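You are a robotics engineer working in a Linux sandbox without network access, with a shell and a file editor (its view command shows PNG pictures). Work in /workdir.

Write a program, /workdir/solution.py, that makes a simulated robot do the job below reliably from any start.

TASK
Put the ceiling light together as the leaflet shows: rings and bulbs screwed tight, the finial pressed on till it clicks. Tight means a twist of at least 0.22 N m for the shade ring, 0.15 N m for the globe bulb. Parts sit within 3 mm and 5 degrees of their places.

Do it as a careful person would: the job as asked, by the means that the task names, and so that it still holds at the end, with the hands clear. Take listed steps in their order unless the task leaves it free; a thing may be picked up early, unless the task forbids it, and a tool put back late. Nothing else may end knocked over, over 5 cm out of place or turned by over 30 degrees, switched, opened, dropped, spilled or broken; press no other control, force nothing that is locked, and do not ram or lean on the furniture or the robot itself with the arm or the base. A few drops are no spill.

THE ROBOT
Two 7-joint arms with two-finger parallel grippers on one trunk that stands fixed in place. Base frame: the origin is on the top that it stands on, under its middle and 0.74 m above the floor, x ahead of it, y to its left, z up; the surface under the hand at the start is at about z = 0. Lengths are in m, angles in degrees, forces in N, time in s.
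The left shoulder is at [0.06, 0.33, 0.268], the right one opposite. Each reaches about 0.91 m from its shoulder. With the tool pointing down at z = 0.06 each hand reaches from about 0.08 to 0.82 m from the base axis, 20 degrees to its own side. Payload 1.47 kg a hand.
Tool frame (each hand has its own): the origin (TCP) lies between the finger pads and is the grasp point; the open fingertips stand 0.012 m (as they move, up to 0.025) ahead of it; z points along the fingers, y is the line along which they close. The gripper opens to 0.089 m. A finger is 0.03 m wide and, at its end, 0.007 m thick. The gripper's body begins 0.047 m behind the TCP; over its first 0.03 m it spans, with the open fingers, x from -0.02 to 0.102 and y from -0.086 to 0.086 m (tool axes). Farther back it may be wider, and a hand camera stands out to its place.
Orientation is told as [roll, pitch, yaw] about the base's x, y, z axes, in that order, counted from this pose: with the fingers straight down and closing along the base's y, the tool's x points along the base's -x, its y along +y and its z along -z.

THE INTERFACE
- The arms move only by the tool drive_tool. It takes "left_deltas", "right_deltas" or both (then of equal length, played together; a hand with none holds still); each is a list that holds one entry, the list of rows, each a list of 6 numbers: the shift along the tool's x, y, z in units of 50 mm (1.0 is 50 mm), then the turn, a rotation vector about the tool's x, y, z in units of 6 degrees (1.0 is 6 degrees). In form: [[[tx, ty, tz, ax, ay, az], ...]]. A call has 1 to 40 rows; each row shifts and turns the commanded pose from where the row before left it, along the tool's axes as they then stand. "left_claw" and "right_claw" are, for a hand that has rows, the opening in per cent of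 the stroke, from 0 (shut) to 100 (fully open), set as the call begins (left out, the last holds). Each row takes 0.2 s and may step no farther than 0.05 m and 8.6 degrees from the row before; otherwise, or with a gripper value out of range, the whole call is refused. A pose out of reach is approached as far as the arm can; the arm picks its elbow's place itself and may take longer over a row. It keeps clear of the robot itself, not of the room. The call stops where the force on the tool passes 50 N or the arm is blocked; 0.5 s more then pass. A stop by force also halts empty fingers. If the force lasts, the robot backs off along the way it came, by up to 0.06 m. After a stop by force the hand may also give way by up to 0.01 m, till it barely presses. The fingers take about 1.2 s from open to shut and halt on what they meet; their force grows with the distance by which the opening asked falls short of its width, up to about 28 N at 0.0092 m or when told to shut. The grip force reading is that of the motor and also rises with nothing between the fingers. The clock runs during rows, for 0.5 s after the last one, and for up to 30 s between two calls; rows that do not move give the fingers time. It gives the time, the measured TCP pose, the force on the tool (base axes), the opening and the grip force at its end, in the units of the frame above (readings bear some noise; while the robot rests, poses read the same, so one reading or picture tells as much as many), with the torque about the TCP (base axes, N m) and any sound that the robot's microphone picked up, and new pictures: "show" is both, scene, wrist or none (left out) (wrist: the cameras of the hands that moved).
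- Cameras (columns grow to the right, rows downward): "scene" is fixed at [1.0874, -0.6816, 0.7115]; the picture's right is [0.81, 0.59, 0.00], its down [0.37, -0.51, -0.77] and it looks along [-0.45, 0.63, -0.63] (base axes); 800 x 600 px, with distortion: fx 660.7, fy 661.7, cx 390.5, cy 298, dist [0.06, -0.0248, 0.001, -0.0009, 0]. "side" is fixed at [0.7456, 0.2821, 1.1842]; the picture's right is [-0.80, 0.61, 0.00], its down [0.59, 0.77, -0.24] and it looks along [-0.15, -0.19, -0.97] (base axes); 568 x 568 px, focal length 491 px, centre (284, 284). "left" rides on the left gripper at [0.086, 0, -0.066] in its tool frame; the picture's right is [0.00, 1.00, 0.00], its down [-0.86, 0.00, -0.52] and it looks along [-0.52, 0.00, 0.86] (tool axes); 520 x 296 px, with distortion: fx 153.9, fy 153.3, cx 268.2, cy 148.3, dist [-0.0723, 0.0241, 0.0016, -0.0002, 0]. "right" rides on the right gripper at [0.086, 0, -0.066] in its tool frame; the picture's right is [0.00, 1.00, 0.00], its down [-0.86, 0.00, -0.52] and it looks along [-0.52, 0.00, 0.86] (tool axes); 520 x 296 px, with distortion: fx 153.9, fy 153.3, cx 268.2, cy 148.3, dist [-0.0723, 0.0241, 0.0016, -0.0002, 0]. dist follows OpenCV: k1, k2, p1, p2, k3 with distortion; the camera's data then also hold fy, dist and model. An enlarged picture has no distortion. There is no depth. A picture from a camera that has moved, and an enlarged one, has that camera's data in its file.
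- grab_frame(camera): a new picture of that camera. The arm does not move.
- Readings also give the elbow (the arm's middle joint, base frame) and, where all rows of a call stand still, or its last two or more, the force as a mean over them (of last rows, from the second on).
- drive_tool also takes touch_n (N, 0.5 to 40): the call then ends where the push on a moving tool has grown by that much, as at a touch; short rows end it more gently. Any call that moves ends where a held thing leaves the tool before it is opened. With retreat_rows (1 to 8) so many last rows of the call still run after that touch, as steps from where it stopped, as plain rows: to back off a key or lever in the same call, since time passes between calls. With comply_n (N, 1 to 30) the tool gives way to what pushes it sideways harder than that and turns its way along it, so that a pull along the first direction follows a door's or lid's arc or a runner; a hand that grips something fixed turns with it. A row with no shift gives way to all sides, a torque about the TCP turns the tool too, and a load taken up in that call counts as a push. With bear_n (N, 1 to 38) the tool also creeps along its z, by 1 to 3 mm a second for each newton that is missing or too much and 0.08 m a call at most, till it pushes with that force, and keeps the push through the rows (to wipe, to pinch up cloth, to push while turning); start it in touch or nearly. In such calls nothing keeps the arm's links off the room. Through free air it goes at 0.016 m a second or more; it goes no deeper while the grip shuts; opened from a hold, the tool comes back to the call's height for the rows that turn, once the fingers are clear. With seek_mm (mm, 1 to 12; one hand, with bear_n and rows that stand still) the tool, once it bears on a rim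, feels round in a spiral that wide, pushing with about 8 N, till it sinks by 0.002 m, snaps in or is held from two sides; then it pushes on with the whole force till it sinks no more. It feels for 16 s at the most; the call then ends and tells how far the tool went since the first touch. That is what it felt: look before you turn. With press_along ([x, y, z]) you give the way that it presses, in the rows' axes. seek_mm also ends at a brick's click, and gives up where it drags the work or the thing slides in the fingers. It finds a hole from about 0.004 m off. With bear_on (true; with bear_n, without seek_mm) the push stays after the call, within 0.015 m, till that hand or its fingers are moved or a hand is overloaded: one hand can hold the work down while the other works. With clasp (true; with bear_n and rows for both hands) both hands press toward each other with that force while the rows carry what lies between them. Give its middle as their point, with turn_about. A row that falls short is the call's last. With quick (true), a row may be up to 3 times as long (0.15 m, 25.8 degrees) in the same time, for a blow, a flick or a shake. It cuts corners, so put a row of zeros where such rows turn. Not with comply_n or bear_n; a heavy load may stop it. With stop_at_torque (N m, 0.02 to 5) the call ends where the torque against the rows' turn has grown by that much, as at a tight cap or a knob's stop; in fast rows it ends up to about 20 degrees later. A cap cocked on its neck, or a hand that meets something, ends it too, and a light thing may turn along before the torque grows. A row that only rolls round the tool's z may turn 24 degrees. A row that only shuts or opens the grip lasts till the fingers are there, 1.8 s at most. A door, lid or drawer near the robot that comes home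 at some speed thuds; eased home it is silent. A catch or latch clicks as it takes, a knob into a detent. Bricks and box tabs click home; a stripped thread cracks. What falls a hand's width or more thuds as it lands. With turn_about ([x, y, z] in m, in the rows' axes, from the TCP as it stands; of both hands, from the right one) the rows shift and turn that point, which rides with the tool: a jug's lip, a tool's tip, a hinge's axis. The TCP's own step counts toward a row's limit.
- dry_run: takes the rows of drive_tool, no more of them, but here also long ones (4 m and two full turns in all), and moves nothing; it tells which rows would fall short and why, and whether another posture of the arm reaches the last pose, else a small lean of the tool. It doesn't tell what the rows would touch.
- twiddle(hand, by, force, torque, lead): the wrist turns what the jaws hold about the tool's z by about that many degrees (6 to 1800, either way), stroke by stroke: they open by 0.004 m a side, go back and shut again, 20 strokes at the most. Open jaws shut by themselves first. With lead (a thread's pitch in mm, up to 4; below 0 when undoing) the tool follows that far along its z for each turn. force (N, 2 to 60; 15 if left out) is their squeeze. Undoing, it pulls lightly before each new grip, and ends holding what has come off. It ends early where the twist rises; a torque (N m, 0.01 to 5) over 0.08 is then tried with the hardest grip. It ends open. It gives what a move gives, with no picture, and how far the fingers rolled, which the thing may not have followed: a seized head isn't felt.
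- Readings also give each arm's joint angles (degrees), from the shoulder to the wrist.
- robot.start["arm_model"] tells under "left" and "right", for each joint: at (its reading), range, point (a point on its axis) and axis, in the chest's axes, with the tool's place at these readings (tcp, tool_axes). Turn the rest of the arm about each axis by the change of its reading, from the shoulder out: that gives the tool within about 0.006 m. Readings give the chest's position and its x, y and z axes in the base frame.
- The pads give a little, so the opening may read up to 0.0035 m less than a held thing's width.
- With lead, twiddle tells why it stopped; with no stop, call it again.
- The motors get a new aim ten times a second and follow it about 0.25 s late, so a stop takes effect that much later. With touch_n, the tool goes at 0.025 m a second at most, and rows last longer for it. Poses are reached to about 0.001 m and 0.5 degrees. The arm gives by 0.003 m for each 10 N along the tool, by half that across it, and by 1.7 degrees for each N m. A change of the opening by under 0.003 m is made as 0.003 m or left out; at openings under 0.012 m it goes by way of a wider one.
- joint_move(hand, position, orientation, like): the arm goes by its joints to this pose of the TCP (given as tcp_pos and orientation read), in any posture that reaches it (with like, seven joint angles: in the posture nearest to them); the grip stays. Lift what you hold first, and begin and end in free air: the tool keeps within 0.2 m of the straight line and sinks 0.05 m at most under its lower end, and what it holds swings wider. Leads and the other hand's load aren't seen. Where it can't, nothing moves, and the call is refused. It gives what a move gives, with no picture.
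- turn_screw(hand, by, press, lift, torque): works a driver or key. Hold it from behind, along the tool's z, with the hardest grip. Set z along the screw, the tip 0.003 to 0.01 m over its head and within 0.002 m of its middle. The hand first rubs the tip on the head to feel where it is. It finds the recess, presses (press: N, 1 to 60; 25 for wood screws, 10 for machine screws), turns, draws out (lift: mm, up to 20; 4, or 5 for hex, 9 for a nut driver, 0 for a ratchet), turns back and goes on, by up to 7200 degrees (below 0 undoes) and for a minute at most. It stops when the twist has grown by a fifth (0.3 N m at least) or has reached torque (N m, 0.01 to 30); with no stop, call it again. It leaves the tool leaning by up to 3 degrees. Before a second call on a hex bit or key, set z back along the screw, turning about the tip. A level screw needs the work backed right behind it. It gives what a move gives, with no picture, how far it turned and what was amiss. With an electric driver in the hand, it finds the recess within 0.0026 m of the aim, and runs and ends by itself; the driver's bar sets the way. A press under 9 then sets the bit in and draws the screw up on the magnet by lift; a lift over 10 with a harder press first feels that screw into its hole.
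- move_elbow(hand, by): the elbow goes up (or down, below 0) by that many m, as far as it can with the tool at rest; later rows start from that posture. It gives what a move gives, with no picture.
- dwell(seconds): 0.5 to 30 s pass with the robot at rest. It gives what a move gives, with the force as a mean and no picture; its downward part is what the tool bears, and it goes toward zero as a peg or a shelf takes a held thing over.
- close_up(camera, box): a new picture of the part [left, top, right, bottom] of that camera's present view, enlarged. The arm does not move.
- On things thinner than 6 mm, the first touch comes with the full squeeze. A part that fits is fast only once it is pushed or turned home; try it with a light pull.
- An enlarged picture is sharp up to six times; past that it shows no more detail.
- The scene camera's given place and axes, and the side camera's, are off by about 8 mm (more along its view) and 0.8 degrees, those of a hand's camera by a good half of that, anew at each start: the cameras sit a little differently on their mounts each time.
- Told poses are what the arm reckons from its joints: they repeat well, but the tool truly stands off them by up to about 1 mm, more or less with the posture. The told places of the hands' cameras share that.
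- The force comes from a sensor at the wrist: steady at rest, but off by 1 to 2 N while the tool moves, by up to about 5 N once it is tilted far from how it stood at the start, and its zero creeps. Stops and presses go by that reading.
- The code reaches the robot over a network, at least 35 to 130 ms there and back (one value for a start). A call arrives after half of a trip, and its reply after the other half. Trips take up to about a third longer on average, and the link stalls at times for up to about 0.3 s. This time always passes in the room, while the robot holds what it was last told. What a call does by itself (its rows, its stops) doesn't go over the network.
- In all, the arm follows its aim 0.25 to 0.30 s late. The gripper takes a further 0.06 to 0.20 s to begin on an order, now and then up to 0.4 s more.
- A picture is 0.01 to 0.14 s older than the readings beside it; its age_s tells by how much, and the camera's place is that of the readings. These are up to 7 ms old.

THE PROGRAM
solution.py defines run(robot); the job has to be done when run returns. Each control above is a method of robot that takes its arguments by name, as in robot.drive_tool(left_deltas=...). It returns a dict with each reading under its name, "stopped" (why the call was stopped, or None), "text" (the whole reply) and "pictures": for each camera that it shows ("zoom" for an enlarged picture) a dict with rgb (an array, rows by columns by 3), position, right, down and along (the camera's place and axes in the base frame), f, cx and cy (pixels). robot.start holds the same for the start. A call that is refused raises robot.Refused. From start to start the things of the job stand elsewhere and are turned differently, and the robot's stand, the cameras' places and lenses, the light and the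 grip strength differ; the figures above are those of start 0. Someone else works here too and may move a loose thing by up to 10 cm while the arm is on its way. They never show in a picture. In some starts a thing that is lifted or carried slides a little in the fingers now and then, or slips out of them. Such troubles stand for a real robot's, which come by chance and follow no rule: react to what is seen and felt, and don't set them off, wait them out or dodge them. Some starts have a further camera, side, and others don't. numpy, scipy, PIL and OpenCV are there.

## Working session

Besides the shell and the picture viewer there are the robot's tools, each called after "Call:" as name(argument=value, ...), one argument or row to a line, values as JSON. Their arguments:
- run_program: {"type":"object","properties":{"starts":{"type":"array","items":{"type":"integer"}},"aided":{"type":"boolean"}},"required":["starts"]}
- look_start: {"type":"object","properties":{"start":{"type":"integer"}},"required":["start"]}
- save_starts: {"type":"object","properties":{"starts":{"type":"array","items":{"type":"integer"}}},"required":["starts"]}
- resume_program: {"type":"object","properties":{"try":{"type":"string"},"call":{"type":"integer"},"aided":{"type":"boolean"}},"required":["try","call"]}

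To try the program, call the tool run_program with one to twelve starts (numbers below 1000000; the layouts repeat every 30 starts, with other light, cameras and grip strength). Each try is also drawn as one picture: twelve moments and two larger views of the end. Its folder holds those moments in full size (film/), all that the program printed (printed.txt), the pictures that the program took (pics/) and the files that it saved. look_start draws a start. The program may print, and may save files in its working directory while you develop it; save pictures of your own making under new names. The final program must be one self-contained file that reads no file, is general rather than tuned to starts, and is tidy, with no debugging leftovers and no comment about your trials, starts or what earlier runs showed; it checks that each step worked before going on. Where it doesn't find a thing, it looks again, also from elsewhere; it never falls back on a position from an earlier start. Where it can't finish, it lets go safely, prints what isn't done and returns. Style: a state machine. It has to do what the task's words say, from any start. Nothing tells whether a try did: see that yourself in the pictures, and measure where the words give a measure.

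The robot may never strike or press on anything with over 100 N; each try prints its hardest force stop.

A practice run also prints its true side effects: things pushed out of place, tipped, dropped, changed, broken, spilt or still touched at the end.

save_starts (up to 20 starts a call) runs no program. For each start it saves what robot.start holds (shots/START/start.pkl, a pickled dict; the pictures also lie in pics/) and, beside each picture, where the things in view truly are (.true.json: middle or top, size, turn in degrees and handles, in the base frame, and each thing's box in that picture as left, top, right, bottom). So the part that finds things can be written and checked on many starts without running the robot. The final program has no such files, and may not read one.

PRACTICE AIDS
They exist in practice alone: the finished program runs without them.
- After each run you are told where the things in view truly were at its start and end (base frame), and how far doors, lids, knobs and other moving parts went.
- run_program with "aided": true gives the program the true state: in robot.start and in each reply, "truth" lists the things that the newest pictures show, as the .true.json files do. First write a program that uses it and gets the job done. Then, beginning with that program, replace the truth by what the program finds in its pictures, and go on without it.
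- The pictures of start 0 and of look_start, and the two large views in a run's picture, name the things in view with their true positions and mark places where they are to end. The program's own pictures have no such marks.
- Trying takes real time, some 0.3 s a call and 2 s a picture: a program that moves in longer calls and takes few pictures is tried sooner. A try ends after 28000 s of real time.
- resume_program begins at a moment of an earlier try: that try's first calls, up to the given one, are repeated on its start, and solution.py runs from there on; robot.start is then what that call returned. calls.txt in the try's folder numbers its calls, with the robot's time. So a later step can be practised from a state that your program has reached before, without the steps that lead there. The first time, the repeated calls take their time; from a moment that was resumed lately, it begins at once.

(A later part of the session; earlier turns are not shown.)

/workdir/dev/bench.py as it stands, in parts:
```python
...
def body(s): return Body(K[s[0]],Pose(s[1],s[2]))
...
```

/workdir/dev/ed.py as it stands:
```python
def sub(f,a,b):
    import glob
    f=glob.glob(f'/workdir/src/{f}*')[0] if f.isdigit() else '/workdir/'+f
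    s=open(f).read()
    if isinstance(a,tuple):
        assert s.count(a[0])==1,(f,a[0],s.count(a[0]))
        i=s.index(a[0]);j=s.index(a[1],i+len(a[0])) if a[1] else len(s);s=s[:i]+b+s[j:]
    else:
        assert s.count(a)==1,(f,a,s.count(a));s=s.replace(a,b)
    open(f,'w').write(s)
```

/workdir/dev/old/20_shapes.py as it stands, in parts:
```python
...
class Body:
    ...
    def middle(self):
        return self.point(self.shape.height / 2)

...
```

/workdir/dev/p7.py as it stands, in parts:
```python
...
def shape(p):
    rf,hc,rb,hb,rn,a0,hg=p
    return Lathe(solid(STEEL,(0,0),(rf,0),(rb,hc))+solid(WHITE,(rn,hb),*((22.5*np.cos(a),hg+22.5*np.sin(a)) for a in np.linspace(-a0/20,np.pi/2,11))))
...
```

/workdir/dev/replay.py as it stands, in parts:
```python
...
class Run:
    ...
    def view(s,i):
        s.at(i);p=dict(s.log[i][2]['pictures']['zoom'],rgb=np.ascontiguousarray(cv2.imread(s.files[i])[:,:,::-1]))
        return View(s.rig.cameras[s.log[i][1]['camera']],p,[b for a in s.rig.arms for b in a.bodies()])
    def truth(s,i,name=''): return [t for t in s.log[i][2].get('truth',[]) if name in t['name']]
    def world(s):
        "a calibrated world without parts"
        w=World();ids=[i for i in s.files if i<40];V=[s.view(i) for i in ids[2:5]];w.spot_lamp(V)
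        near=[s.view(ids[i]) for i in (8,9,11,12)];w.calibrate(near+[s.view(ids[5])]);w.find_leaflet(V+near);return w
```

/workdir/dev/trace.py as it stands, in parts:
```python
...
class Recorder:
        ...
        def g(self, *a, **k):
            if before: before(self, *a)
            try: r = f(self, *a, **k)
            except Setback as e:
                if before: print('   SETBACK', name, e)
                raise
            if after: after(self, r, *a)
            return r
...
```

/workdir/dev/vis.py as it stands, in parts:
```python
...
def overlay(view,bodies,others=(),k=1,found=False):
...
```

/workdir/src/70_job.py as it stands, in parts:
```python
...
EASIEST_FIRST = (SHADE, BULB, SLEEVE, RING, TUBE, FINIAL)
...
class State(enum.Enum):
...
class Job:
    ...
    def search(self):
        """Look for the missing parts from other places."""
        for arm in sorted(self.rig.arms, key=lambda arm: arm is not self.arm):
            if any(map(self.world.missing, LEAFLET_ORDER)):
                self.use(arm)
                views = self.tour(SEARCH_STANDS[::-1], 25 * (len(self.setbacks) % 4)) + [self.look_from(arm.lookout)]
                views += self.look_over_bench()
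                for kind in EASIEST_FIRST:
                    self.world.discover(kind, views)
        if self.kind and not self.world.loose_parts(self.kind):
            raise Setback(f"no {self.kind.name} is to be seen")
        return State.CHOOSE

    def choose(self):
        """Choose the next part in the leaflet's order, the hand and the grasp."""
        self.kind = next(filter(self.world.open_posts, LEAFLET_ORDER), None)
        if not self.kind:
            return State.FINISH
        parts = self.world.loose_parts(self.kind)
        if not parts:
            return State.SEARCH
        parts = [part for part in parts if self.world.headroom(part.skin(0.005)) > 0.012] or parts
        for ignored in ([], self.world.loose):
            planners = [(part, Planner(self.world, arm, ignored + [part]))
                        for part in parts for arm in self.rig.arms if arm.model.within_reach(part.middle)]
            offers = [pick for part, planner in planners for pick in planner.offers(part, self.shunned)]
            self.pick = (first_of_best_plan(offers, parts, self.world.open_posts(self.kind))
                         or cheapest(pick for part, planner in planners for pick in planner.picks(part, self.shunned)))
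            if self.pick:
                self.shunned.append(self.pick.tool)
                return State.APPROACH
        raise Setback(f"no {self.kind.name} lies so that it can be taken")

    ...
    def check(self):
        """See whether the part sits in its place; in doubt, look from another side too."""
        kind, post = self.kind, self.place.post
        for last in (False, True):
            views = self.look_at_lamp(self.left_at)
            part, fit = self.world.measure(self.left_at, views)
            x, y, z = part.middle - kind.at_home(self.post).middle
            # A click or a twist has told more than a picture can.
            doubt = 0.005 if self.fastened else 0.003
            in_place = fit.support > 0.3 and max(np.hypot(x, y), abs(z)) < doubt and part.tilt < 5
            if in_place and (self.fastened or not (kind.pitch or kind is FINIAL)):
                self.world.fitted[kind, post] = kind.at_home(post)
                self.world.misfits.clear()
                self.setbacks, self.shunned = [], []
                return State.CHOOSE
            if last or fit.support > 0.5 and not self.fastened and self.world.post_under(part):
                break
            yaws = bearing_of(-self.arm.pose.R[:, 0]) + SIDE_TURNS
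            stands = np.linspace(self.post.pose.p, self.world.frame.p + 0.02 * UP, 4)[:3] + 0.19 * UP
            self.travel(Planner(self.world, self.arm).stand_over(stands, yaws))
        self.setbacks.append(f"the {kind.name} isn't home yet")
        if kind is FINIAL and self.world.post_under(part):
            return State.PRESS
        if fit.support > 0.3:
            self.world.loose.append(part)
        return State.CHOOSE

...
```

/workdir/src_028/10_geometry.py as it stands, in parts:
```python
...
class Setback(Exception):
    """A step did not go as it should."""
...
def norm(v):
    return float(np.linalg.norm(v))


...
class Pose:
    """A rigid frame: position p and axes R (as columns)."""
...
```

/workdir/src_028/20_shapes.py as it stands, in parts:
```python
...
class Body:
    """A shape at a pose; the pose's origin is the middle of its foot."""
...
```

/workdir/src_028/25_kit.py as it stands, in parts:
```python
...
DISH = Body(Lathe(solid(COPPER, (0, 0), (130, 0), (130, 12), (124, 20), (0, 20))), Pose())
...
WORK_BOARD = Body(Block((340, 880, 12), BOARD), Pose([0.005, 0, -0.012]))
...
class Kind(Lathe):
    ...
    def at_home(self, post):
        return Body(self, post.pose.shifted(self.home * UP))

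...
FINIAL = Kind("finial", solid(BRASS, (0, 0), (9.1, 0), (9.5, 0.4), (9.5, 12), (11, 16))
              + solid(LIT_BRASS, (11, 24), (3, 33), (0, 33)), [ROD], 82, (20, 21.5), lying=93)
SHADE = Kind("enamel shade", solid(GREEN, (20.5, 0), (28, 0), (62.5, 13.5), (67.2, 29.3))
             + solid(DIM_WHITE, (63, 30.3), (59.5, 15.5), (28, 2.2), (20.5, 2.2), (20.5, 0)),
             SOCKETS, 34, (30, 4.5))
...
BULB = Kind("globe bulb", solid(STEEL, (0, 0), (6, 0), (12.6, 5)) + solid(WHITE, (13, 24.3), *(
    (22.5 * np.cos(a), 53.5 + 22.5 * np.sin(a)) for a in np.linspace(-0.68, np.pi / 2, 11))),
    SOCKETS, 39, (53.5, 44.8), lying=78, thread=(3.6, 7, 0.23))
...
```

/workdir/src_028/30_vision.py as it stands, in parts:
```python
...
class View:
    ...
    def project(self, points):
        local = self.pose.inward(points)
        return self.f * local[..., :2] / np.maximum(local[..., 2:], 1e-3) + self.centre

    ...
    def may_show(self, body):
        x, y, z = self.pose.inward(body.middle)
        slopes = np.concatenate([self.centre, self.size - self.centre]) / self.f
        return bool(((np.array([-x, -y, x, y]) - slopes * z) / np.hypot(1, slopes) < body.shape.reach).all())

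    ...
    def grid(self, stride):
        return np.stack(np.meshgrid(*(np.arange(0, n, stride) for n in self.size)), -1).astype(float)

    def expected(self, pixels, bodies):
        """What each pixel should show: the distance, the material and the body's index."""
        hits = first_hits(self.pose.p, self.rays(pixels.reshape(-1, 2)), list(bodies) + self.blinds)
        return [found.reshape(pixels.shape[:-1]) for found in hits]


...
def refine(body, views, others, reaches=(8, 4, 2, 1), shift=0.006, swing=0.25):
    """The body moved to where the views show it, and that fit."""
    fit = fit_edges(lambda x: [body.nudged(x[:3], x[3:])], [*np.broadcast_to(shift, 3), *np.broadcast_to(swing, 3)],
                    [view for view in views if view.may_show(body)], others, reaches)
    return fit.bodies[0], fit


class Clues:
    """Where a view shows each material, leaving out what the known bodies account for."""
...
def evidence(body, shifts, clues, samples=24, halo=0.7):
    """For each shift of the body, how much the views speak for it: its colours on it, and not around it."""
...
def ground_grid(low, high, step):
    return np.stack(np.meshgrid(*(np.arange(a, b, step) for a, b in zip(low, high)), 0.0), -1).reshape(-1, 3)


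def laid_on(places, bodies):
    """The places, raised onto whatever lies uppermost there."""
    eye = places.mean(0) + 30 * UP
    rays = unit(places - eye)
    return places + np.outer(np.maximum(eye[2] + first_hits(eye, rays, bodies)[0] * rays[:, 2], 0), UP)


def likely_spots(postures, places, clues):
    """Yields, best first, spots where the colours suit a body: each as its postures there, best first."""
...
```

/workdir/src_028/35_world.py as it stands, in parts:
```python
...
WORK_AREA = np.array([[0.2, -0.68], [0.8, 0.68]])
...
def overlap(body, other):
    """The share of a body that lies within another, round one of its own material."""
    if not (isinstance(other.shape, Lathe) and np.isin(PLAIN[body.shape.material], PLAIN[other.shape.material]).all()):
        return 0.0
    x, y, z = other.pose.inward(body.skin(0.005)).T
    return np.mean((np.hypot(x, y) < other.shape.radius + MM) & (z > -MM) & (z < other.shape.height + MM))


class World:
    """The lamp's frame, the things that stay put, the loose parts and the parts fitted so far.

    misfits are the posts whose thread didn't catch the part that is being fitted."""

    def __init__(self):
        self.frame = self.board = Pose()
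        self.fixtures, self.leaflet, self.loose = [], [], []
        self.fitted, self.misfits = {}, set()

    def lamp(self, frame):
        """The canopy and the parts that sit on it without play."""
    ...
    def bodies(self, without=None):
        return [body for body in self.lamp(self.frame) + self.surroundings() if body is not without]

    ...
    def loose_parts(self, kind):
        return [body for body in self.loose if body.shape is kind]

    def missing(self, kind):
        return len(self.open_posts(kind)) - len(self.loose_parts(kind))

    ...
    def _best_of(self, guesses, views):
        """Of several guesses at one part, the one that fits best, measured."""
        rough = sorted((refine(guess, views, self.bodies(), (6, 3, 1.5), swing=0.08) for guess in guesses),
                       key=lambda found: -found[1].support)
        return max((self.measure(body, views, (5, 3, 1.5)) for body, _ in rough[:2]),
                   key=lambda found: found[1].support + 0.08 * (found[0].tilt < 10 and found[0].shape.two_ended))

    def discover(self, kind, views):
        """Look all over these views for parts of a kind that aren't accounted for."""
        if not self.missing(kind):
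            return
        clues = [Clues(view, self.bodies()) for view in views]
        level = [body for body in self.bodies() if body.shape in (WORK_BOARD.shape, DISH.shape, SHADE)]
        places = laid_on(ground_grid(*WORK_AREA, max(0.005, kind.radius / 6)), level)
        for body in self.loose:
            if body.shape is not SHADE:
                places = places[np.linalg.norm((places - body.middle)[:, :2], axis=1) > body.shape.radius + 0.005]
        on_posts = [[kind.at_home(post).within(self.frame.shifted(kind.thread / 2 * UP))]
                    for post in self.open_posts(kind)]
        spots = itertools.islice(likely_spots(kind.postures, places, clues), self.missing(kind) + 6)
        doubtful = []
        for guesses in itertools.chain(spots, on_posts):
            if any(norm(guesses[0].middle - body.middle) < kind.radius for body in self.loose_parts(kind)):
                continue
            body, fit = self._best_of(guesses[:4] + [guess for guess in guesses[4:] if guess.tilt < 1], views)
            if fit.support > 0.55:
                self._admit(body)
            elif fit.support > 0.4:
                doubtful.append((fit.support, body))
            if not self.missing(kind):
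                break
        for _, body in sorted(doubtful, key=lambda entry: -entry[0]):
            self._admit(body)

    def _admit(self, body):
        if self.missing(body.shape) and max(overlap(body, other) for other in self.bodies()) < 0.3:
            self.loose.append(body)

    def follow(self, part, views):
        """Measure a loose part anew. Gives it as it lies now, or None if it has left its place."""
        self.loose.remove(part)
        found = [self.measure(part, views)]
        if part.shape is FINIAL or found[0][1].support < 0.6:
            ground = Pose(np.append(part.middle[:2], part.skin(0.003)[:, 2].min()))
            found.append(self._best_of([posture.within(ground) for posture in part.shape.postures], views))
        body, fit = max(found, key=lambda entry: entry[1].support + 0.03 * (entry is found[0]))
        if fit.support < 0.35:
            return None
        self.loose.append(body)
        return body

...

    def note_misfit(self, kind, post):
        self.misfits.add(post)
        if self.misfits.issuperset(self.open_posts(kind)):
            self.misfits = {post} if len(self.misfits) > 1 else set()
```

```bash
cd /workdir; cat src/30_vision.py | sed -n '/^class Edges/,$p'; cat > tmp/s44.py <<'E'
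exec(open('/workdir/dev/replay.py').read())
r=Run(sys.argv[1]);w=r.world();ids=[i for i in r.files if i<40]
V=[r.view(ids[i]) for i in (0,1,10,13,8,9,11,12,5,6,7)]
old=World._best_of
def b(s,g,v):
    o=old(s,g,v);print(o[0].shape.name,g[0].middle*1000,round(g[0].tilt),'->',o[0].middle*1000,round(o[0].tilt),round(o[1].support,2),o[1].edges);return o
World._best_of=b
for k in (SHADE,BULB): w.discover(k,V)
bulb=Body(BULB,Pose([0.565,0.235,0.012]));print(refine(bulb,V,w.bodies(),(4,2,1))[1].support)
ims=[]
for v in V:
    if v.may_show(bulb):
        im=overlay(v,[bulb],w.bodies(),k=2);c=(v.project(bulb.middle)*2).astype(int)
        ims.append(cv2.getRectSubPix(im,(260,260),tuple(map(float,c))))
while len(ims)%5: ims.append(ims[0]*0)
cv2.imwrite('tmp/s44.png',np.vstack([np.hstack(ims[i:i+5]) for i in range(0,len(ims),5)]))
E
OMP_NUM_THREADS=1 python tmp/s44.py 028_start44
```

```text
class Edges:
    """The colour edges of one body in one view, sought within reach (m) of where they should be."""

    def __init__(self, view, body, others, reach):
        self.view, self.scale = view, view.scale_at(body.middle)
        local, tangent = body.shape.contour(body.pose.inward(view.pose.p),
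                                            max(2.5 / self.scale, body.shape.reach / 25))
        pixels = view.project(body.pose.outward(local))
        run = unit(view.project(body.pose.outward(local + 1e-4 * tangent)) - pixels)
        normal = run[:, ::-1] * [1, -1]
        sides = np.array([-1.0, 1.0, -3.0, 3.0])[:, None, None]
        _, material, owner = view.expected(pixels + sides * normal, [body] + others)
        contrast = (TONES[material[1]] - TONES[material[0]]) / EDGE_SCALE
        black_on_black = (PLAIN[material[:2]] == BLACK).all(0) & (owner[0] != owner[1])
        keep = (view.holds(pixels, 3) & (owner[:2] == 0).any(0) & (material != ROBOT).all(0)
                & (np.linalg.norm(contrast, axis=1) > 0.6) & ~black_on_black)
        self.local, self.normal = local[keep], normal[keep]
        self.found, self.strength = pixels[keep], np.zeros(keep.sum())
        if keep.any():
            self._search(run[keep], contrast[keep], int(np.clip(reach * self.scale, 3, 70)))

    def _search(self, run, contrast, reach, blur=1.3):
        offsets = np.arange(-reach - 5, reach + 6)
        grid = (self.found[:, None, None] + offsets[:, None, None] * self.normal[:, None, None]
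                + np.array([-1.5, -0.5, 0.5, 1.5])[:, None] * run[:, None, None])
        colour = self.view.colours(grid).mean(2)
        share = np.einsum("nkc,nc->nk", tone_of(colour) / EDGE_SCALE, contrast / (contrast ** 2).sum(1)[:, None])
        rise = gaussian_filter1d(share, blur, axis=1, order=1, mode="nearest") * blur * 3.2
        peaks = (rise >= np.roll(rise, 1, 1)) & (rise > np.roll(rise, -1, 1)) & (abs(offsets) <= reach)
        merit = peaks * np.minimum(rise, 0.9) * (1 - 0.45 * abs(offsets) / reach)
        best, rows = np.clip(merit.argmax(1), 5, len(offsets) - 6), np.arange(len(colour))
        self.strength = (peaks * rise)[rows, best]
        window = colour[rows[:, None], best[:, None] + np.arange(-5, 6)]
        jump = window[:, 7:9].mean(1) - window[:, 2:4].mean(1)
        jump -= 0.6 * jump.mean(1, keepdims=True)
        slope = gaussian_filter1d(np.einsum("nkc,nc->nk", window, jump), 0.9, axis=1, order=1, mode="nearest")
        top = 3 + slope[:, 3:8].argmax(1)
        left, middle, right = (slope[rows, top + k] for k in (-1, 0, 1))
        fine = np.clip(0.5 * (right - left) / np.maximum(2 * middle - left - right, 1e-6), -0.5, 0.5)
        self.found = self.found + (offsets[best] + top - 5 + fine)[:, None] * self.normal

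    def misses(self, pose):
        """With the body at this pose, how many pixels each edge lies from the edge that was found."""
        return ((self.view.project(pose.outward(self.local)) - self.found) * self.normal).sum(1)


Fit = collections.namedtuple("Fit", "numbers bodies shifts support edges")


def fit_edges(build, spread, views, others, reaches):
    """Adjust the numbers that build() turns into bodies till their edges match the views.

    spread tells how far each number may be from zero, reaches (mm) how far each round looks for
    the edges. Each view may shift by its slack. The support is the share of the edges in sight
    that were found in place."""
    count = len(spread)
    scale = np.concatenate([spread, np.repeat([view.slack for view in views], 3)])
    x = np.zeros(len(scale))
    around = [[body for body in others if view.may_show(body)] for view in views]

    def unpack(scaled):
        numbers, shifts = np.split(scaled * scale, [count])
        return numbers, build(numbers), shifts.reshape(-1, 3)

    def misses(scaled):
        _, built, shifts = unpack(scaled)
        return np.concatenate([e.misses(built[k].pose.shifted(shifts[v])) for v, k, e in edges])

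    for reach in np.array(reaches) * MM:
        (_, bodies, offsets), edges = unpack(x), []
        for v, view in enumerate(views):
            seen = [body.within(Pose(offsets[v])) for body in bodies]
            edges += [(v, k, Edges(view, body, seen[:k] + seen[k + 1:] + around[v], reach))
                      for k, body in enumerate(seen) if view.may_show(body)]
        trust = np.clip(np.concatenate([[]] + [e.strength for _, _, e in edges]) * 2.5 - 0.5, 0, 1)
        if (trust > 0.2).sum() < 10:
            return Fit(*unpack(x), 0.0, len(trust))
        weight = np.concatenate([np.full(len(e.local), 60 / max(len(e.local), 60)) for _, _, e in edges])
        wide = np.concatenate([np.full(len(e.local), reach * e.scale) for _, _, e in edges])
        in_view = np.eye(len(views))[np.concatenate([np.full(len(e.local), v) for v, _, e in edges])]
        start = misses(x)
        ways = block_diag(np.eye(count), np.tile(np.eye(3), len(views)))
        slopes = np.stack([(misses(x + 1e-3 * way) - start) / 1e-3 for way in ways], 1)
        per_view = in_view[:, :, None] * slopes[:, None, count:]
        jacobian = np.hstack([slopes[:, :count], per_view.reshape(len(start), -1)])
        change = np.zeros(len(x))
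        for tolerance in (1.0, 0.5, 0.35, 0.25, 0.18, 0.12, 0.12):
            miss = (start + jacobian @ change) / np.maximum(tolerance * wide, 1.0)
            weighted = jacobian.T * (0.5 * weight * trust / (1 + miss ** 2) ** 2)
            change = -np.linalg.solve(weighted @ jacobian + np.eye(len(x)), weighted @ start + x)
        x = x + change
        in_place = (abs(misses(x)) < np.maximum(1.3, 0.4 * wide)) & (trust > 0.2)
    return Fit(*unpack(x), float(weight @ in_place / (weight.sum() + 5)), len(in_place))


def refine(body, views, others, reaches=(8, 4, 2, 1), shift=0.006, swing=0.25):
    """The body moved to where the views show it, and that fit."""
    fit = fit_edges(lambda x: [body.nudged(x[:3], x[3:])], [*np.broadcast_to(shift, 3), *np.broadcast_to(swing, 3)],
                    [view for view in views if view.may_show(body)], others, reaches)
    return fit.bodies[0], fit


class Clues:
    """Where a view shows each material, leaving out what the known bodies account for."""

    STRIDE = 3

    def __init__(self, view, known):
        self.view = view
        tone = tone_of(cv2.GaussianBlur(view.raw, (3, 3), 0.7) * view.camera.gain)
        odds = np.stack([(1 + (((tone - middle) / spread) ** 2).sum(-1) / 9) ** -6 / spread.prod()
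                         for middle, spread in zip(TONES[:ROBOT], TONE_SPREADS)])
        self.likeness = odds / odds.sum(0)
        self.depth, material, _ = view.expected(view.grid(self.STRIDE), [b for b in known if view.may_show(b)])
        self.known = PLAIN[material]

    def lookup(self, points, materials):
        """Whether each point can be judged in this view, and how much it looks like its material."""
        pixels = self.view.project(points)
        x, y = np.moveaxis(np.clip(pixels + 0.5, 0, self.view.size - 1).astype(int), -1, 0)
        cell = y // self.STRIDE, x // self.STRIDE
        in_front = self.depth[cell] > np.linalg.norm(points - self.view.pose.p, axis=-1) - 0.012
        telling = self.view.holds(pixels) & in_front & (self.known[cell] != materials) & (self.known[cell] != ROBOT)
        return telling, self.likeness[materials, y, x]


def evidence(body, shifts, clues, samples=24, halo=0.7):
    """For each shift of the body, how much the views speak for it: its colours on it, and not around it."""
    points, normals, materials = body.shape.skin(body.shape.reach / 10)
    points, normals = body.pose.outward(points), normals @ body.pose.R.T
    chosen = np.flatnonzero(normals[:, 2] > -0.3)
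    chosen = chosen[(np.arange(1, samples + 1) * 0.618 % 1 * len(chosen)).astype(int)]
    around = body.middle + cylindrical(1.4 * body.shape.reach, circle(1, 1), 0.0)
    total = np.zeros(len(shifts))
    for clue in clues:
        middles = body.middle + shifts
        seen = np.flatnonzero(clue.view.holds(clue.view.project(middles), -clue.view.f * body.shape.reach / 0.3))
        facing = np.maximum(unit(clue.view.pose.p - middles[seen]) @ normals[chosen].T, 0)
        telling, likeness = clue.lookup(shifts[seen, None] + points[chosen], materials[chosen])
        spill = np.multiply(*clue.lookup(shifts[seen, None] + around, np.bincount(materials[chosen]).argmax()))
        gain = likeness - 0.3 - halo * spill.mean(1, keepdims=True)
        total[seen] += (facing * telling * gain).mean(1) / 0.35
    return total


def ground_grid(low, high, step):
    return np.stack(np.meshgrid(*(np.arange(a, b, step) for a, b in zip(low, high)), 0.0), -1).reshape(-1, 3)


def laid_on(places, bodies):
    """The places, raised onto whatever lies uppermost there."""
    eye = places.mean(0) + 30 * UP
    rays = unit(places - eye)
    return places + np.outer(np.maximum(eye[2] + first_hits(eye, rays, bodies)[0] * rays[:, 2], 0), UP)


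def likely_spots(postures, places, clues):
    """Yields, best first, spots where the colours suit a body: each as its postures there, best first."""
    reach = postures[0].shape.reach
    rough = np.max([evidence(body, places, clues, 8) for body in postures[:2]], axis=0)
    places = places[np.argsort(-rough)[:2000]]
    scores = np.max([evidence(body, places, clues) for body in postures[::2]], axis=0)
    while scores.max() > 0.15:
        best = places[scores.argmax()]
        near = best + reach * ground_grid((-0.8, -0.8), (0.85, 0.85), 0.1)
        fine = np.stack([evidence(body, near, clues, 120, halo=0) for body in postures])
        yield [postures[k].within(Pose(near[fine[k].argmax()])) for k in np.argsort(-fine.max(1))]
        scores[np.linalg.norm((places - best)[:, :2], axis=1) < reach] = -1


enamel shade [ 401.6  -344.     27.15] 0 -> [ 397.17 -346.94   27.15] 0 0.61 1079
enamel shade [480.   417.6   27.15] 0 -> [477.61 415.94  27.15] 0 0.7 820
enamel shade [ 670.4  -400.     27.15] 0 -> [ 670.46 -402.01   27.15] 0 0.65 761
globe bulb [617.31 210.    31.22] 78 -> [619.65 211.47  31.26] 78 0.9 563
globe bulb [506.15 300.    31.22] 78 -> [509.46 301.98  31.27] 78 0.83 436
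globe bulb [228.85 177.69  19.27] 78 -> [235.63 181.49  19.25] 78 0.28 176
globe bulb [239.22 177.69  19.27] 78 -> [247.91 180.43  19.24] 78 0.28 188
globe bulb [192.31 541.54  19.22] 78 -> [195.03 540.14  23.41] 78 0.18 222
globe bulb [316.93  18.46  19.26] 78 -> [313.53  23.31  19.26] 78 0.52 66
globe bulb [316.93  60.76  19.26] 78 -> [311.32  52.95  19.26] 78 0.45 39
globe bulb [597.05 111.64 112.5 ] 0 -> [600.33 111.61 121.82] 0 0.1 755
globe bulb [455.61  31.   112.5 ] 0 -> [461.32  36.54 116.41] 0 0.17 553
globe bulb [596.16 -51.17 112.5 ] 0 -> [598.05 -49.85 121.61] 0 0.12 762
0.9216705086942751
```

View /workdir/tmp/s44.png

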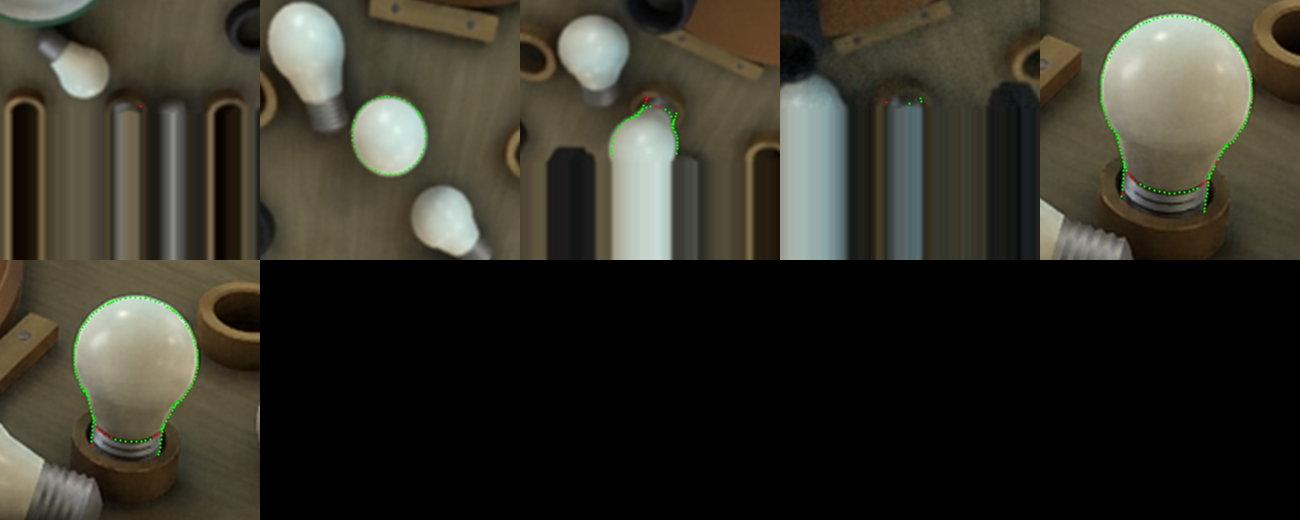

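```bash
cd /workdir; cat > tmp/s44b.py <<'E'
exec(open('/workdir/dev/replay.py').read())
r=Run('028_start44');w=r.world();ids=[i for i in r.files if i<40]
V=[r.view(ids[i]) for i in (0,1,10,13,8,9,11,12,5,6,7)]
w.discover(SHADE,V);kind=BULB
clues=[Clues(view,w.bodies()) for view in V]
level=[body for body in w.bodies() if body.shape in (WORK_BOARD.shape, DISH.shape, SHADE)]
places=laid_on(ground_grid(*WORK_AREA,0.005),level);P=kind.postures
print([round(p.tilt) for p in P][:5],len(P))
rough=np.max([evidence(b,places,clues,8) for b in P[:2]],axis=0)
near=np.linalg.norm(places[:,:2]-[0.565,0.235],axis=1)<0.008
print('rough',rough[near].max(),(rough>rough[near].max()).sum(),np.sort(rough)[-2000])
sc=np.max([evidence(b,places[near],clues) for b in P[::2]],axis=1);print(sc)
pl=places[np.argsort(-rough)[:2000]];s=np.max([evidence(b,pl,clues) for b in P[::2]],axis=0)
for n in range(12):
    b=pl[s.argmax()];print(b*1000,round(s.max(),2));s[np.linalg.norm((pl-b)[:,:2],axis=1)<kind.reach]=-1
for g in itertools.islice(likely_spots(P,places,clues),5): print([(x.middle[:2]*1000).round().tolist()+[round(x.tilt)] for x in g[:2]+[y for y in g if y.tilt<1]])
E
OMP_NUM_THREADS=1 python tmp/s44b.py; cat dev/bench.py
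```

```text
[0, 78, 78, 78, 78] 13
rough 0.8668417205501767 88 0.0
[ 0.9  -1.03 -0.7  -0.99 -0.73 -0.85 -1.3 ]
[625. 210.  12.] 2.23
[510. 300.  12.] 1.23
[570. 235.  12.] 0.9
[225. 170.   0.] 0.88
[270. 170.   0.] 0.87
[600. 180.  12.] 0.8
[200. 530.   0.] 0.53
[290.  30.   0.] 0.44
[290.  80.   0.] 0.44
[250. 205.   0.] 0.41
[ 240. -225.    0.] 0.37
[300. 200.   0.] 0.35
[[617.0, 210.0, 78], [625.0, 214.0, 78], [621.0, 195.0, 0]]
[[506.0, 300.0, 78], [506.0, 300.0, 78], [522.0, 288.0, 0]]
[[601.0, 204.0, 78], [601.0, 204.0, 78], [566.0, 235.0, 0]]
[[229.0, 178.0, 78], [237.0, 174.0, 78], [256.0, 185.0, 0]]
[[239.0, 178.0, 78], [239.0, 174.0, 78], [282.0, 185.0, 0]]
"""bench.py [kind-word ...] [what ...] [-v]"""
exec(open('/workdir/dev/replay.py').read())
if os.environ.get('PATCH'): exec(open(os.environ['PATCH']).read())
cv2.setNumThreads(1)
K={k.name:k for k in LEAFLET_ORDER};args=sys.argv[1:]
def body(s): return Body(K[s[0]],Pose(s[1],s[2]))
def setup(r,c):
    j=Job(r);j.rig=r.rig;w=j.world;w._set_lamp(Pose(*c['board'])*WORK_BOARD.pose.inverse());w.frame=Pose(*c['frame'])
    w.loose=[body(b) for b in c['loose']];w.leaflet=[Body(LEAFLET.shape,Pose(*b)) for b in c['leaflet']]
    w.fitted={(K[k],K[k].posts[p]):K[k].at_home(K[k].posts[p]) for k,p in c['fitted']}
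    for n,(p,R,g) in c['cams'].items(): r.rig.cameras[n].mount_error=Pose(p,R);r.rig.cameras[n].gain=g
    V=[r.view(i) for i in c['ids'][::-1]][::-1];part=body(c['part']);j.kind=part.shape;j.arm=r.rig.arms[V[0].camera.name=='right']
    it=iter(V);r.rig.look_at=lambda *a:next(it);return j,w,V,part
def one(r,c):
    global refine
    j,w,V,part=setup(r,c);what=c['what'];fits={};raw=refine
    def refine(*a,**k):
        b,f=raw(*a,**k);fits[tuple(np.round(b.middle,6))]=f;return b,f
    try:
        if what=='follow': w.loose.append(part);V[0].slack=1e-5;b=w.follow(part,V)
        elif what=='check': V=j.look_at_lamp(part);b,f=w.measure(part,V)
        else: j.load=part.within(j.arm.pose.inverse());j.measure_load(j.look_at_lamp(part) if what=='over' else None);b=j.load.within(j.arm.pose)
    except Setback: b=None
    refine=raw
    ts=[t for i in c['ids'] for t in r.truth(i,part.shape.name)];t=min(ts,key=lambda t:norm(part.middle-t['centre']),default=None)
    if what=='follow' and w.post_under(part): what='regrip'
    gone=t is None or norm(part.middle-t['centre'])>.02
    o=dict(run=r.d[14:-1],id=c['ids'][0],what=what,kind=part.shape.name.split()[-1],gone=gone,found=b is not None,e=np.zeros(3),dt=0,sup=0,tilt=t and t['tilt'])
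    if b is not None: o['sup']=getattr(fits.get(tuple(np.round(b.middle,6))),'support',-1)
    if b is not None and not gone:
        o['e']=(b.middle-t['centre'])*1000;o['dt']=b.tilt-(min(t['tilt'],180-t['tilt']) if part.shape.two_ended else t['tilt'])
        can=[t for i in c['ids'] for t in r.truth(i,'canopy')]
        if what in('over','check') and can: o['e']-=(w.frame.p-can[0]['centre'])*[1000,1000,0]
    return o,(w,V,b or part)
def wanted(c):
    ws=[a for a in args if a in('follow','load','over','check')];ks=[a for a in args if a in('sleeve','tube','finial','shade','ring','bulb')]
    return (not ws or c['what'] in ws) and (not ks or c['part'][0].split()[-1] in ks)
def work(f):
    r=Run(f[19:-4]);return [one(r,c)[0] for c in pickle.load(open(f,'rb')) if wanted(c)]
def picture(specs,px=200):
    ims=[]
    for run,i in specs:
        r=Run(run);c=[c for c in pickle.load(open(f'/workdir/tmp/cases_{run}.pkl','rb')) if c['ids'][0]==i][0];o,(w,V,b)=one(r,c)
        for v in V[:2]:
            ims.append(crop(v,b,w.bodies(without=b),px));cv2.putText(ims[-1],f"{run[9:]}#{i} {o['what']} s{o['sup']:.2f} t{b.tilt:.0f}/{o['tilt']}",(2,12),0,.4,(0,255,255))
    ims+=[0*ims[0]]*(-len(ims)%6);cv2.imwrite('/workdir/tmp/a.png',np.vstack([np.hstack(ims[k:k+6]) for k in range(0,len(ims),6)]))
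if __name__=='__main__':
    if args[:1]==['pic']: picture([(a.split(':')[0].replace('_','_start'),int(a.split(':')[1])) for a in args[1:]]);sys.exit()
    O=sum(multiprocessing.Pool(2).map(work,sorted(glob.glob(f"/workdir/tmp/cases_{os.environ.get('RUN','')}*.pkl")),1),[])
    for k,wh in sorted({(o['kind'],o['what']) for o in O}):
        G=[o for o in O if (o['kind'],o['what'])==(k,wh)];F=[o for o in G if o['found'] and not o['gone']]
        xy,z,dt,s=(np.array([f(o) for o in F]) for f in (lambda o:norm(o['e'][:2]),lambda o:abs(o['e'][2]),lambda o:abs(o['dt']),lambda o:o['sup']))
        tag=lambda o:f"{o['run'].replace('start','')}:{o['id']}"
        bad=[tag(o)+('miss' if not o['found'] else f"FALSE{o['sup']:.2f}") for o in G if o['found']==o['gone']]+[tag(o) for o in F if norm(o['e'][:2])>3.5 or abs(o['e'][2])>4 or abs(o['dt'])>(5 if wh in('check','regrip') else 8)]*('-v' in args)
        print(f'{k:6} {wh:6} n{len(G):<3} xy {np.median(xy):.1f}/{xy.max():.1f} z {np.median(z):.1f}/{z.max():.1f} t {np.median(dt):.1f}/{dt.max():.0f} s {np.median(s):.2f}/{s.min():.2f}',*bad[:7])
```

```bash
cd /workdir; python - <<'E'
exec(open('dev/ed.py').read())
sub('30','''        self.depth, material, _ = view.expected(view.grid(self.STRIDE), [b for b in known if view.may_show(b)])
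''','''        self.account_for(known)

    def account_for(self, known):
        view = self.view
        self.depth, material, _ = view.expected(view.grid(self.STRIDE), [b for b in known if view.may_show(b)])
''')
sub('35','''    misfits are the posts whose thread didn't catch the part that is being fitted."""''','''    misfits are the posts whose thread didn't catch the part that is being fitted, and phantoms the
    parts that seemed to lie somewhere but couldn't be had there."""''')
sub('35','self.fixtures, self.leaflet, self.loose = [], [], []','self.fixtures, self.leaflet, self.loose, self.phantoms = [], [], [], []')
sub('35','''            if any(norm(guesses[0].middle - body.middle) < kind.radius for body in self.loose_parts(kind)):
                continue
''','''            guesses = [guess for guess in guesses if not self._is_known(guess)]
            if not guesses:
                continue
''')
sub('35','''                self._admit(body)
            elif''','''                self._admit(body)
                for clue in clues:
                    clue.account_for(self.bodies())
            elif''')
sub('35',('    def _admit(self, body):','    def follow(self'),'''    def _is_known(self, body):
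        return any(other.shape is body.shape and norm(other.middle - body.middle) < body.shape.radius
                   for other in self.loose + self.phantoms)

    def _admit(self, body):
        apart = max(overlap(body, other) for other in self.bodies()) < 0.3
        if apart and self.missing(body.shape) and not self._is_known(body):
            self.loose.append(body)

    def disbelieve(self, parts):
        self.loose = [body for body in self.loose if body not in parts]
        self.phantoms += parts

''')
sub('35','''        if fit.support < 0.35:
            return None''','''        if fit.support < 0.35:
            self.disbelieve([part])
            return None''')
sub('70','''            raise Setback(f"no {self.kind.name} is to be seen")''','''            self.world.phantoms.clear()
            raise Setback(f"no {self.kind.name} is to be seen")''')
sub('70','''        raise Setback(f"no {self.kind.name} lies so that it can be taken")''','''        self.setbacks.append(f"no {self.kind.name} lies so that it can be taken")
        self.world.disbelieve(parts)
        return State.CHOOSE''')
sub('70','''                self.world.fitted[kind, post] = kind.at_home(post)
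                self.world.misfits.clear()
''','''                self.world.note_fitted(kind, post)
''')
sub('35','''    def note_misfit(''','''    def note_fitted(self, kind, post):
        self.fitted[kind, post] = kind.at_home(post)
        self.misfits, self.phantoms = set(), []

    def note_misfit(''')
E
cat > tmp/s43.py <<'E'
exec(open('/workdir/dev/replay.py').read())
r=Run('028_start43');w=r.world();ids=[i for i in r.files if i<40]
V=[r.view(ids[i]) for i in (0,1,10,13,8,9,11,12,5,6,7)]
for k in EASIEST_FIRST[:-1]: w.discover(k,V)
old=World._best_of
def b(s,g,v):
    o=old(s,g,v);print(o[0].shape.name,g[0].middle*1000,round(g[0].tilt),'->',o[0].middle*1000,round(o[0].tilt),round(o[1].support,2),o[1].edges);return o
World._best_of=b
ii=[i for i in r.files if 137<=i<144];print(ii,r.truth(ii[0],'finial'))
V=[r.view(i) for i in ii[:2]];w.discover(FINIAL,V)
f=Body(FINIAL,Pose([0.615,0.509,0.012]))
cv2.imwrite('tmp/s44.png',np.hstack([cv2.resize(overlay(v,w.loose_parts(FINIAL),w.bodies()),(640,500)) for v in V]))
E
export OMP_NUM_THREADS=1; python tmp/s44.py 028_start44 | tail -5 & python tmp/s43.py; wait
```

```text
enamel shade [ 670.4  -400.     27.15] 0 -> [ 670.46 -402.01   27.15] 0 0.65 761
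globe bulb [617.31 210.    31.22] 78 -> [619.65 211.47  31.26] 78 0.9 563
globe bulb [506.15 300.    31.22] 78 -> [509.46 301.98  31.27] 78 0.83 436
globe bulb [566.15 235.    50.  ] 0 -> [565.13 235.4   50.  ] 0 0.92 416
0.9232697730254893
[140, 141, 142, 143] [{'name': 'finial', 'centre': [0.615, 0.509, 0.023], 'size': [0.022, 0.022, 0.033], 'yaw': 134.0, 'tilt': 82, 'foot_top_z': [0.006, 0.039]}]
finial [614.35 507.46  23.31] 93 -> [613.5  509.29  23.32] 93 0.49 157
finial [611.31 246.23  23.31] 93 -> [616.08 239.11  23.37] 93 0.37 69
finial [461.81 332.46  23.33] 93 -> [470.35 337.87  23.37] 93 0.51 44
finial [456.88 326.88  23.37] 93 -> [461.11 327.44  23.33] 93 0.55 33
```

View /workdir/tmp/s44.png

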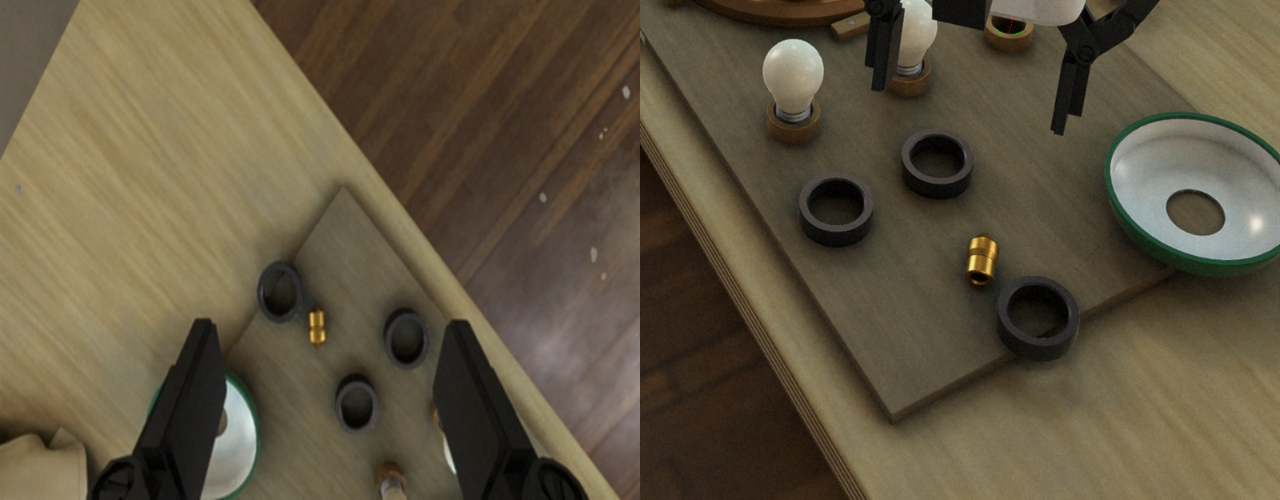

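```bash
cd /workdir; python - <<'E'
exec(open('dev/ed.py').read())
sub('35',('            if fit.support > 0.55:\n                self._admit','            if not self.missing(kind):\n                break'),'''            credence = fit.support * fit.edges / (fit.edges + 25)
            if credence > 0.52:
                self._admit(body)
                for clue in clues:
                    clue.account_for(self.bodies())
            elif credence > 0.36:
                doubtful.append((credence, body))
''')
E
sed -n '/def discover/,/def _is_known/p' src/35_world.py | tail -22
cat > dev/surv.py <<'E'
exec(open('/workdir/dev/replay.py').read())
cv2.setNumThreads(1)
def work(name):
    r=Run(name);ids=[i for i in r.files if i<40]
    w=r.world();V=[r.view(ids[i]) for i in (0,1,10,13,8,9,11,12,5,6,7)];C=[]
    T={(t['name'],tuple(t['centre'])) for i in range(ids[13]+1) if isinstance(r.log[i][2],dict) for t in r.truth(i)}
    err=lambda b:min(norm(b.middle-c) for n,c in T if n==b.shape.name)
    def b(g,v):
        o=World._best_of(w,g,v);C.append((o[0],o[1].support*o[1].edges/(o[1].edges+25)));return o
    w._best_of=b;t=time.process_time()
    for k in EASIEST_FIRST: w.discover(k,V)
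    good=min((c,x.shape.name) for x,c in C if x in w.loose);bad=max([(c,x.shape.name) for x,c in C if err(x)>0.012],default=(0,''))
    return f"{name} n{len(w.loose)} {time.process_time()-t:.0f}s err {max(map(err,w.loose))*1000:.0f} min {good[0]:.2f} {good[1][-6:]} ghost {bad[0]:.2f} {bad[1][-6:]}"
if __name__=='__main__':
    import multiprocessing
    for s in multiprocessing.Pool(2).imap(work,[d[14:] for p in sys.argv[1:] for d in sorted(glob.glob(f'/workdir/runs/{p}*'))]): print(s,flush=True)
E
export OMP_NUM_THREADS=1; timeout 570 python dev/surv.py 028 024
```

```text
        on_posts = [[kind.at_home(post).within(self.frame.shifted(kind.thread / 2 * UP))]
                    for post in self.open_posts(kind)]
        spots = itertools.islice(likely_spots(kind.postures, places, clues), self.missing(kind) + 6)
        doubtful = []
        for guesses in itertools.chain(spots, on_posts):
            guesses = [guess for guess in guesses if not self._is_known(guess)]
            if not guesses:
                continue
            body, fit = self._best_of(guesses[:4] + [guess for guess in guesses[4:] if guess.tilt < 1], views)
            credence = fit.support * fit.edges / (fit.edges + 25)
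            if credence > 0.52:
                self._admit(body)
                for clue in clues:
                    clue.account_for(self.bodies())
            elif credence > 0.36:
                doubtful.append((credence, body))
            if not self.missing(kind):
                break
        for _, body in sorted(doubtful, key=lambda entry: -entry[0]):
            self._admit(body)

    def _is_known(self, body):
028_start12 n13 24s err 2 min 0.50 finial ghost 0.19 finial
028_start30 n14 23s err 2 min 0.48 finial ghost 0.10 finial
028_start34 n14 23s err 3 min 0.45 finial ghost 0.11 finial
028_start36 n14 24s err 2 min 0.55 finial ghost 0.54 e bulb
028_start43 n14 22s err 3 min 0.51 finial ghost 0.08 finial
028_start44 n14 20s err 2 min 0.56 finial ghost 0.00 
028_start45 n14 21s err 2 min 0.58 finial ghost 0.00 
028_start46 n14 21s err 2 min 0.43 finial ghost 0.08 finial
028_start48 n14 22s err 2 min 0.58 finial ghost 0.00 
028_start6 n14 22s err 2 min 0.51 finial ghost 0.08 finial
028_start65 n14 22s err 2 min 0.66 finial ghost 0.18 m tube
028_start68 n14 22s err 3 min 0.55 finial ghost 0.00 
024_start10 n14 24s err 2 min 0.60 finial ghost 0.00 
024_start17 n14 22s err 2 min 0.57 finial ghost 0.00 
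024_start30 n14 24s err 2 min 0.45 finial ghost 0.16 e bulb
024_start31 n14 21s err 2 min 0.50 finial ghost 0.11 finial
024_start32 n14 23s err 2 min 0.55 finial ghost 0.00 
024_start33 n14 23s err 4 min 0.49 finial ghost 0.08 finial
024_start35 n14 21s err 1 min 0.65  shade ghost 0.17 m tube
024_start37 n14 24s err 2 min 0.55 finial ghost 0.00 
024_start38 n14 25s err 3 min 0.54 e ring ghost 0.63 e bulb
024_start39 n14 22s err 3 min 0.50 finial ghost 0.10 finial
024_start42 n14 22s err 5 min 0.44 finial ghost 0.37 finial
024_start6 n14 23s err 2 min 0.53 finial ghost 0.00 
```

```bash
cd /workdir; python dev/show.py 028 6 36 30 12 34 65 68 45 46 48 | cut -c1-330 | grep -v "^#[0-9]* shade" | grep "=====\|!#\|survey\|leant\|search\|found\|set_aside"; cat > tmp/s12.py <<'E'
exec(open('/workdir/dev/replay.py').read())
for name,ks in (('028_start12',EASIEST_FIRST),('024_start38',EASIEST_FIRST[:2])):
    r=Run(name);w=r.world();ids=[i for i in r.files if i<40]
    V=[r.view(ids[i]) for i in (0,1,10,13,8,9,11,12,5,6,7)]
    def b(g,v):
        o=World._best_of(w,g,v);print(o[0].shape.name,(g[0].middle*1000).round(),round(g[0].tilt),'->',(o[0].middle*1000).round(),round(o[0].tilt),round(o[1].support,2),o[1].edges);return o
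    w._best_of=b
    for k in ks: w.discover(k,V)
E
OMP_NUM_THREADS=1 python tmp/s12.py
```

```text
===== 028_start6 twists 0.46 0.54 0.95 0.27 0.22 0.27
#310 ring l 681,325,20 t0 l0 f1.5/.61 f1.9/.64 L1.3/.73 !#322 joint_move it found no way there; nothing moved L0.9/.60 ins-0.2 l1 TT20:0.54 chk0.4,-0.2 t0.0/.52 n10
===== 028_start12 twists 0.64 0.55 0.6 0.25 0.26 0.28
 survey leaflet 1 missing [0, 0, 0, 1, 0, 0] search!
===== 028_start30 twists 0.86 0.75 0.64 0.28 0.24 0.24
#278 ring l 574,323,20 t0 l0 f1.5/.73 f2.0/.69 L1.2/.78 L1.8/.41! seek![0.0011, -0.0003, -0.0001 seek![-0.0035, 0.0022, -0.0008 !#297 insert the shade ring doesn't go onto its post found!e ring 595,112,87 e0.9
===== 028_start34 twists 0.65 0.74 0.76 0.25 0.29 0.26
#376 ring l 636,497,8 t0 l0 f0.7/.62 fNone/.26! !#376 approach the shade ring doesn't lie as it did found!e ring 636,497,20 e0.6
#391 ring l 636,497,20 t0 l0 f0.9/.59 !#391 approach the shade ring doesn't lie as it did
===== 028_start36 twists 0.55 0.55 0.75 0.27 0.26 0.24
#56 sleeve r 683,-238,29 t0 l0 f0.6/.79 fNone/.00! !#56 approach the socket sleeve doesn't lie as it did found!sleeve 615,-170,29 e0.2
#143 finial l 719,400,23 t93 l0 f0.5/.71 f0.7/.71 L2.2/.66 !#155 joint_move it found no way there; nothing moved L4.5/.56 ins1.0 l94 chk1.1,1.5 t0.0/.53 n4 press snap chk0.3,-0.1 t0.0/.57 n5
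#320 ring l 680,325,20 t0 l0 f1.3/.68 f2.2/.67 L0.8/.77 !#332 joint_move it found no way there; nothing moved L1.1/.69 ins1.0 l1 TT5:0.55 reg!0.42 chk3.7,2.8 t0.0/.50 n10
===== 028_start45 twists 0.41 0.65 0.66 0.28 0.25 0.27
#57 sleeve r 457,-236,29 t0 l0 f1.3/.77 fNone/.04! !#57 approach the socket sleeve doesn't lie as it did found!sleeve 451,-297,29 e2.5
===== 028_start46 twists 0.68 0.66 0.81 0.26 0.24 0.26
===== 028_start48 twists 0.68 0.69 0.55 0.25 0.28 0.24
===== 028_start65 twists 0.93 0.64 0.5 0.29 0.28 0.29
#32 sleeve r 588,-186,29 t0 l0 f0.3/.76 fNone/.00! !#32 approach the socket sleeve doesn't lie as it did found!sleeve 622,-272,29 e0.2
===== 028_start68 twists 0.63 0.8 0.83 0.24 0.27 0.25
enamel shade [ 614. -407.   27.] 0 -> [ 615. -403.   27.] 0 0.7 892
enamel shade [357. 350.  27.] 0 -> [354. 351.  27.] 0 0.71 791
enamel shade [ 305. -373.   15.] 0 -> [ 300. -375.   16.] 0 0.2 808
enamel shade [547.  62.  81.] 0 -> [542.  60.  83.] 0 0.01 1810
enamel shade [406. -20.  81.] 0 -> [407. -17.  80.] 0 0.01 1846
enamel shade [ 547. -101.   81.] 0 -> [ 549. -100.   82.] 0 0.03 1843
globe bulb [616. 185.  50.] 0 -> [615. 186.  50.] 0 0.88 526
globe bulb [ 283. -345.   19.] 78 -> [ 283. -339.   19.] 78 0.2 323
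globe bulb [352. 200.  31.] 78 -> [353. 203.  31.] 78 0.67 519
globe bulb [415. 185.  50.] 0 -> [414. 186.  50.] 0 0.9 511
socket sleeve [ 460. -293.   37.] 90 -> [ 460. -294.   29.] 0 0.82 728
socket sleeve [ 619. -233.   37.] 90 -> [ 620. -235.   29.] 0 0.85 850
socket sleeve [ 537. -239.   37.] 90 -> [ 538. -235.   29.] 0 0.84 793
shade ring [630. 277.  20.] 0 -> [630. 276.  20.] 0 0.71 596
shade ring [545. 275.  20.] 0 -> [544. 276.  20.] 0 0.8 615
shade ring [557. 402.  20.] 0 -> [556. 405.  20.] 0 0.82 504
stem tube [ 374. -234.   53.] 0 -> [ 374. -236.   53.] 0 0.93 339
finial [648. 343.  23.] 93 -> [648. 343.  23.] 93 0.57 186
finial [204. 586.  11.] 93 -> [208. 585.  11.] 93 0.29 50
finial [500. -20. 130.] 0 -> [496. -18. 128.] 0 0.1 558
enamel shade [ 659. -366.   27.] 0 -> [ 656. -370.   27.] 0 0.79 829
enamel shade [487. 437.  27.] 0 -> [487. 440.  27.] 0 0.68 928
enamel shade [ 368. -341.   15.] 0 -> [ 375. -354.   25.] 15 0.69 709
globe bulb [405. 225.  31.] 78 -> [406. 226.  31.] 78 0.86 549
globe bulb [522. 219.  31.] 78 -> [524. 221.  31.] 78 0.77 523
globe bulb [382. 241.  19.] 78 -> [388. 234.  32.] 75 0.68 362
globe bulb [495. 317.  31.] 78 -> [496. 319.  31.] 78 0.89 451
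```

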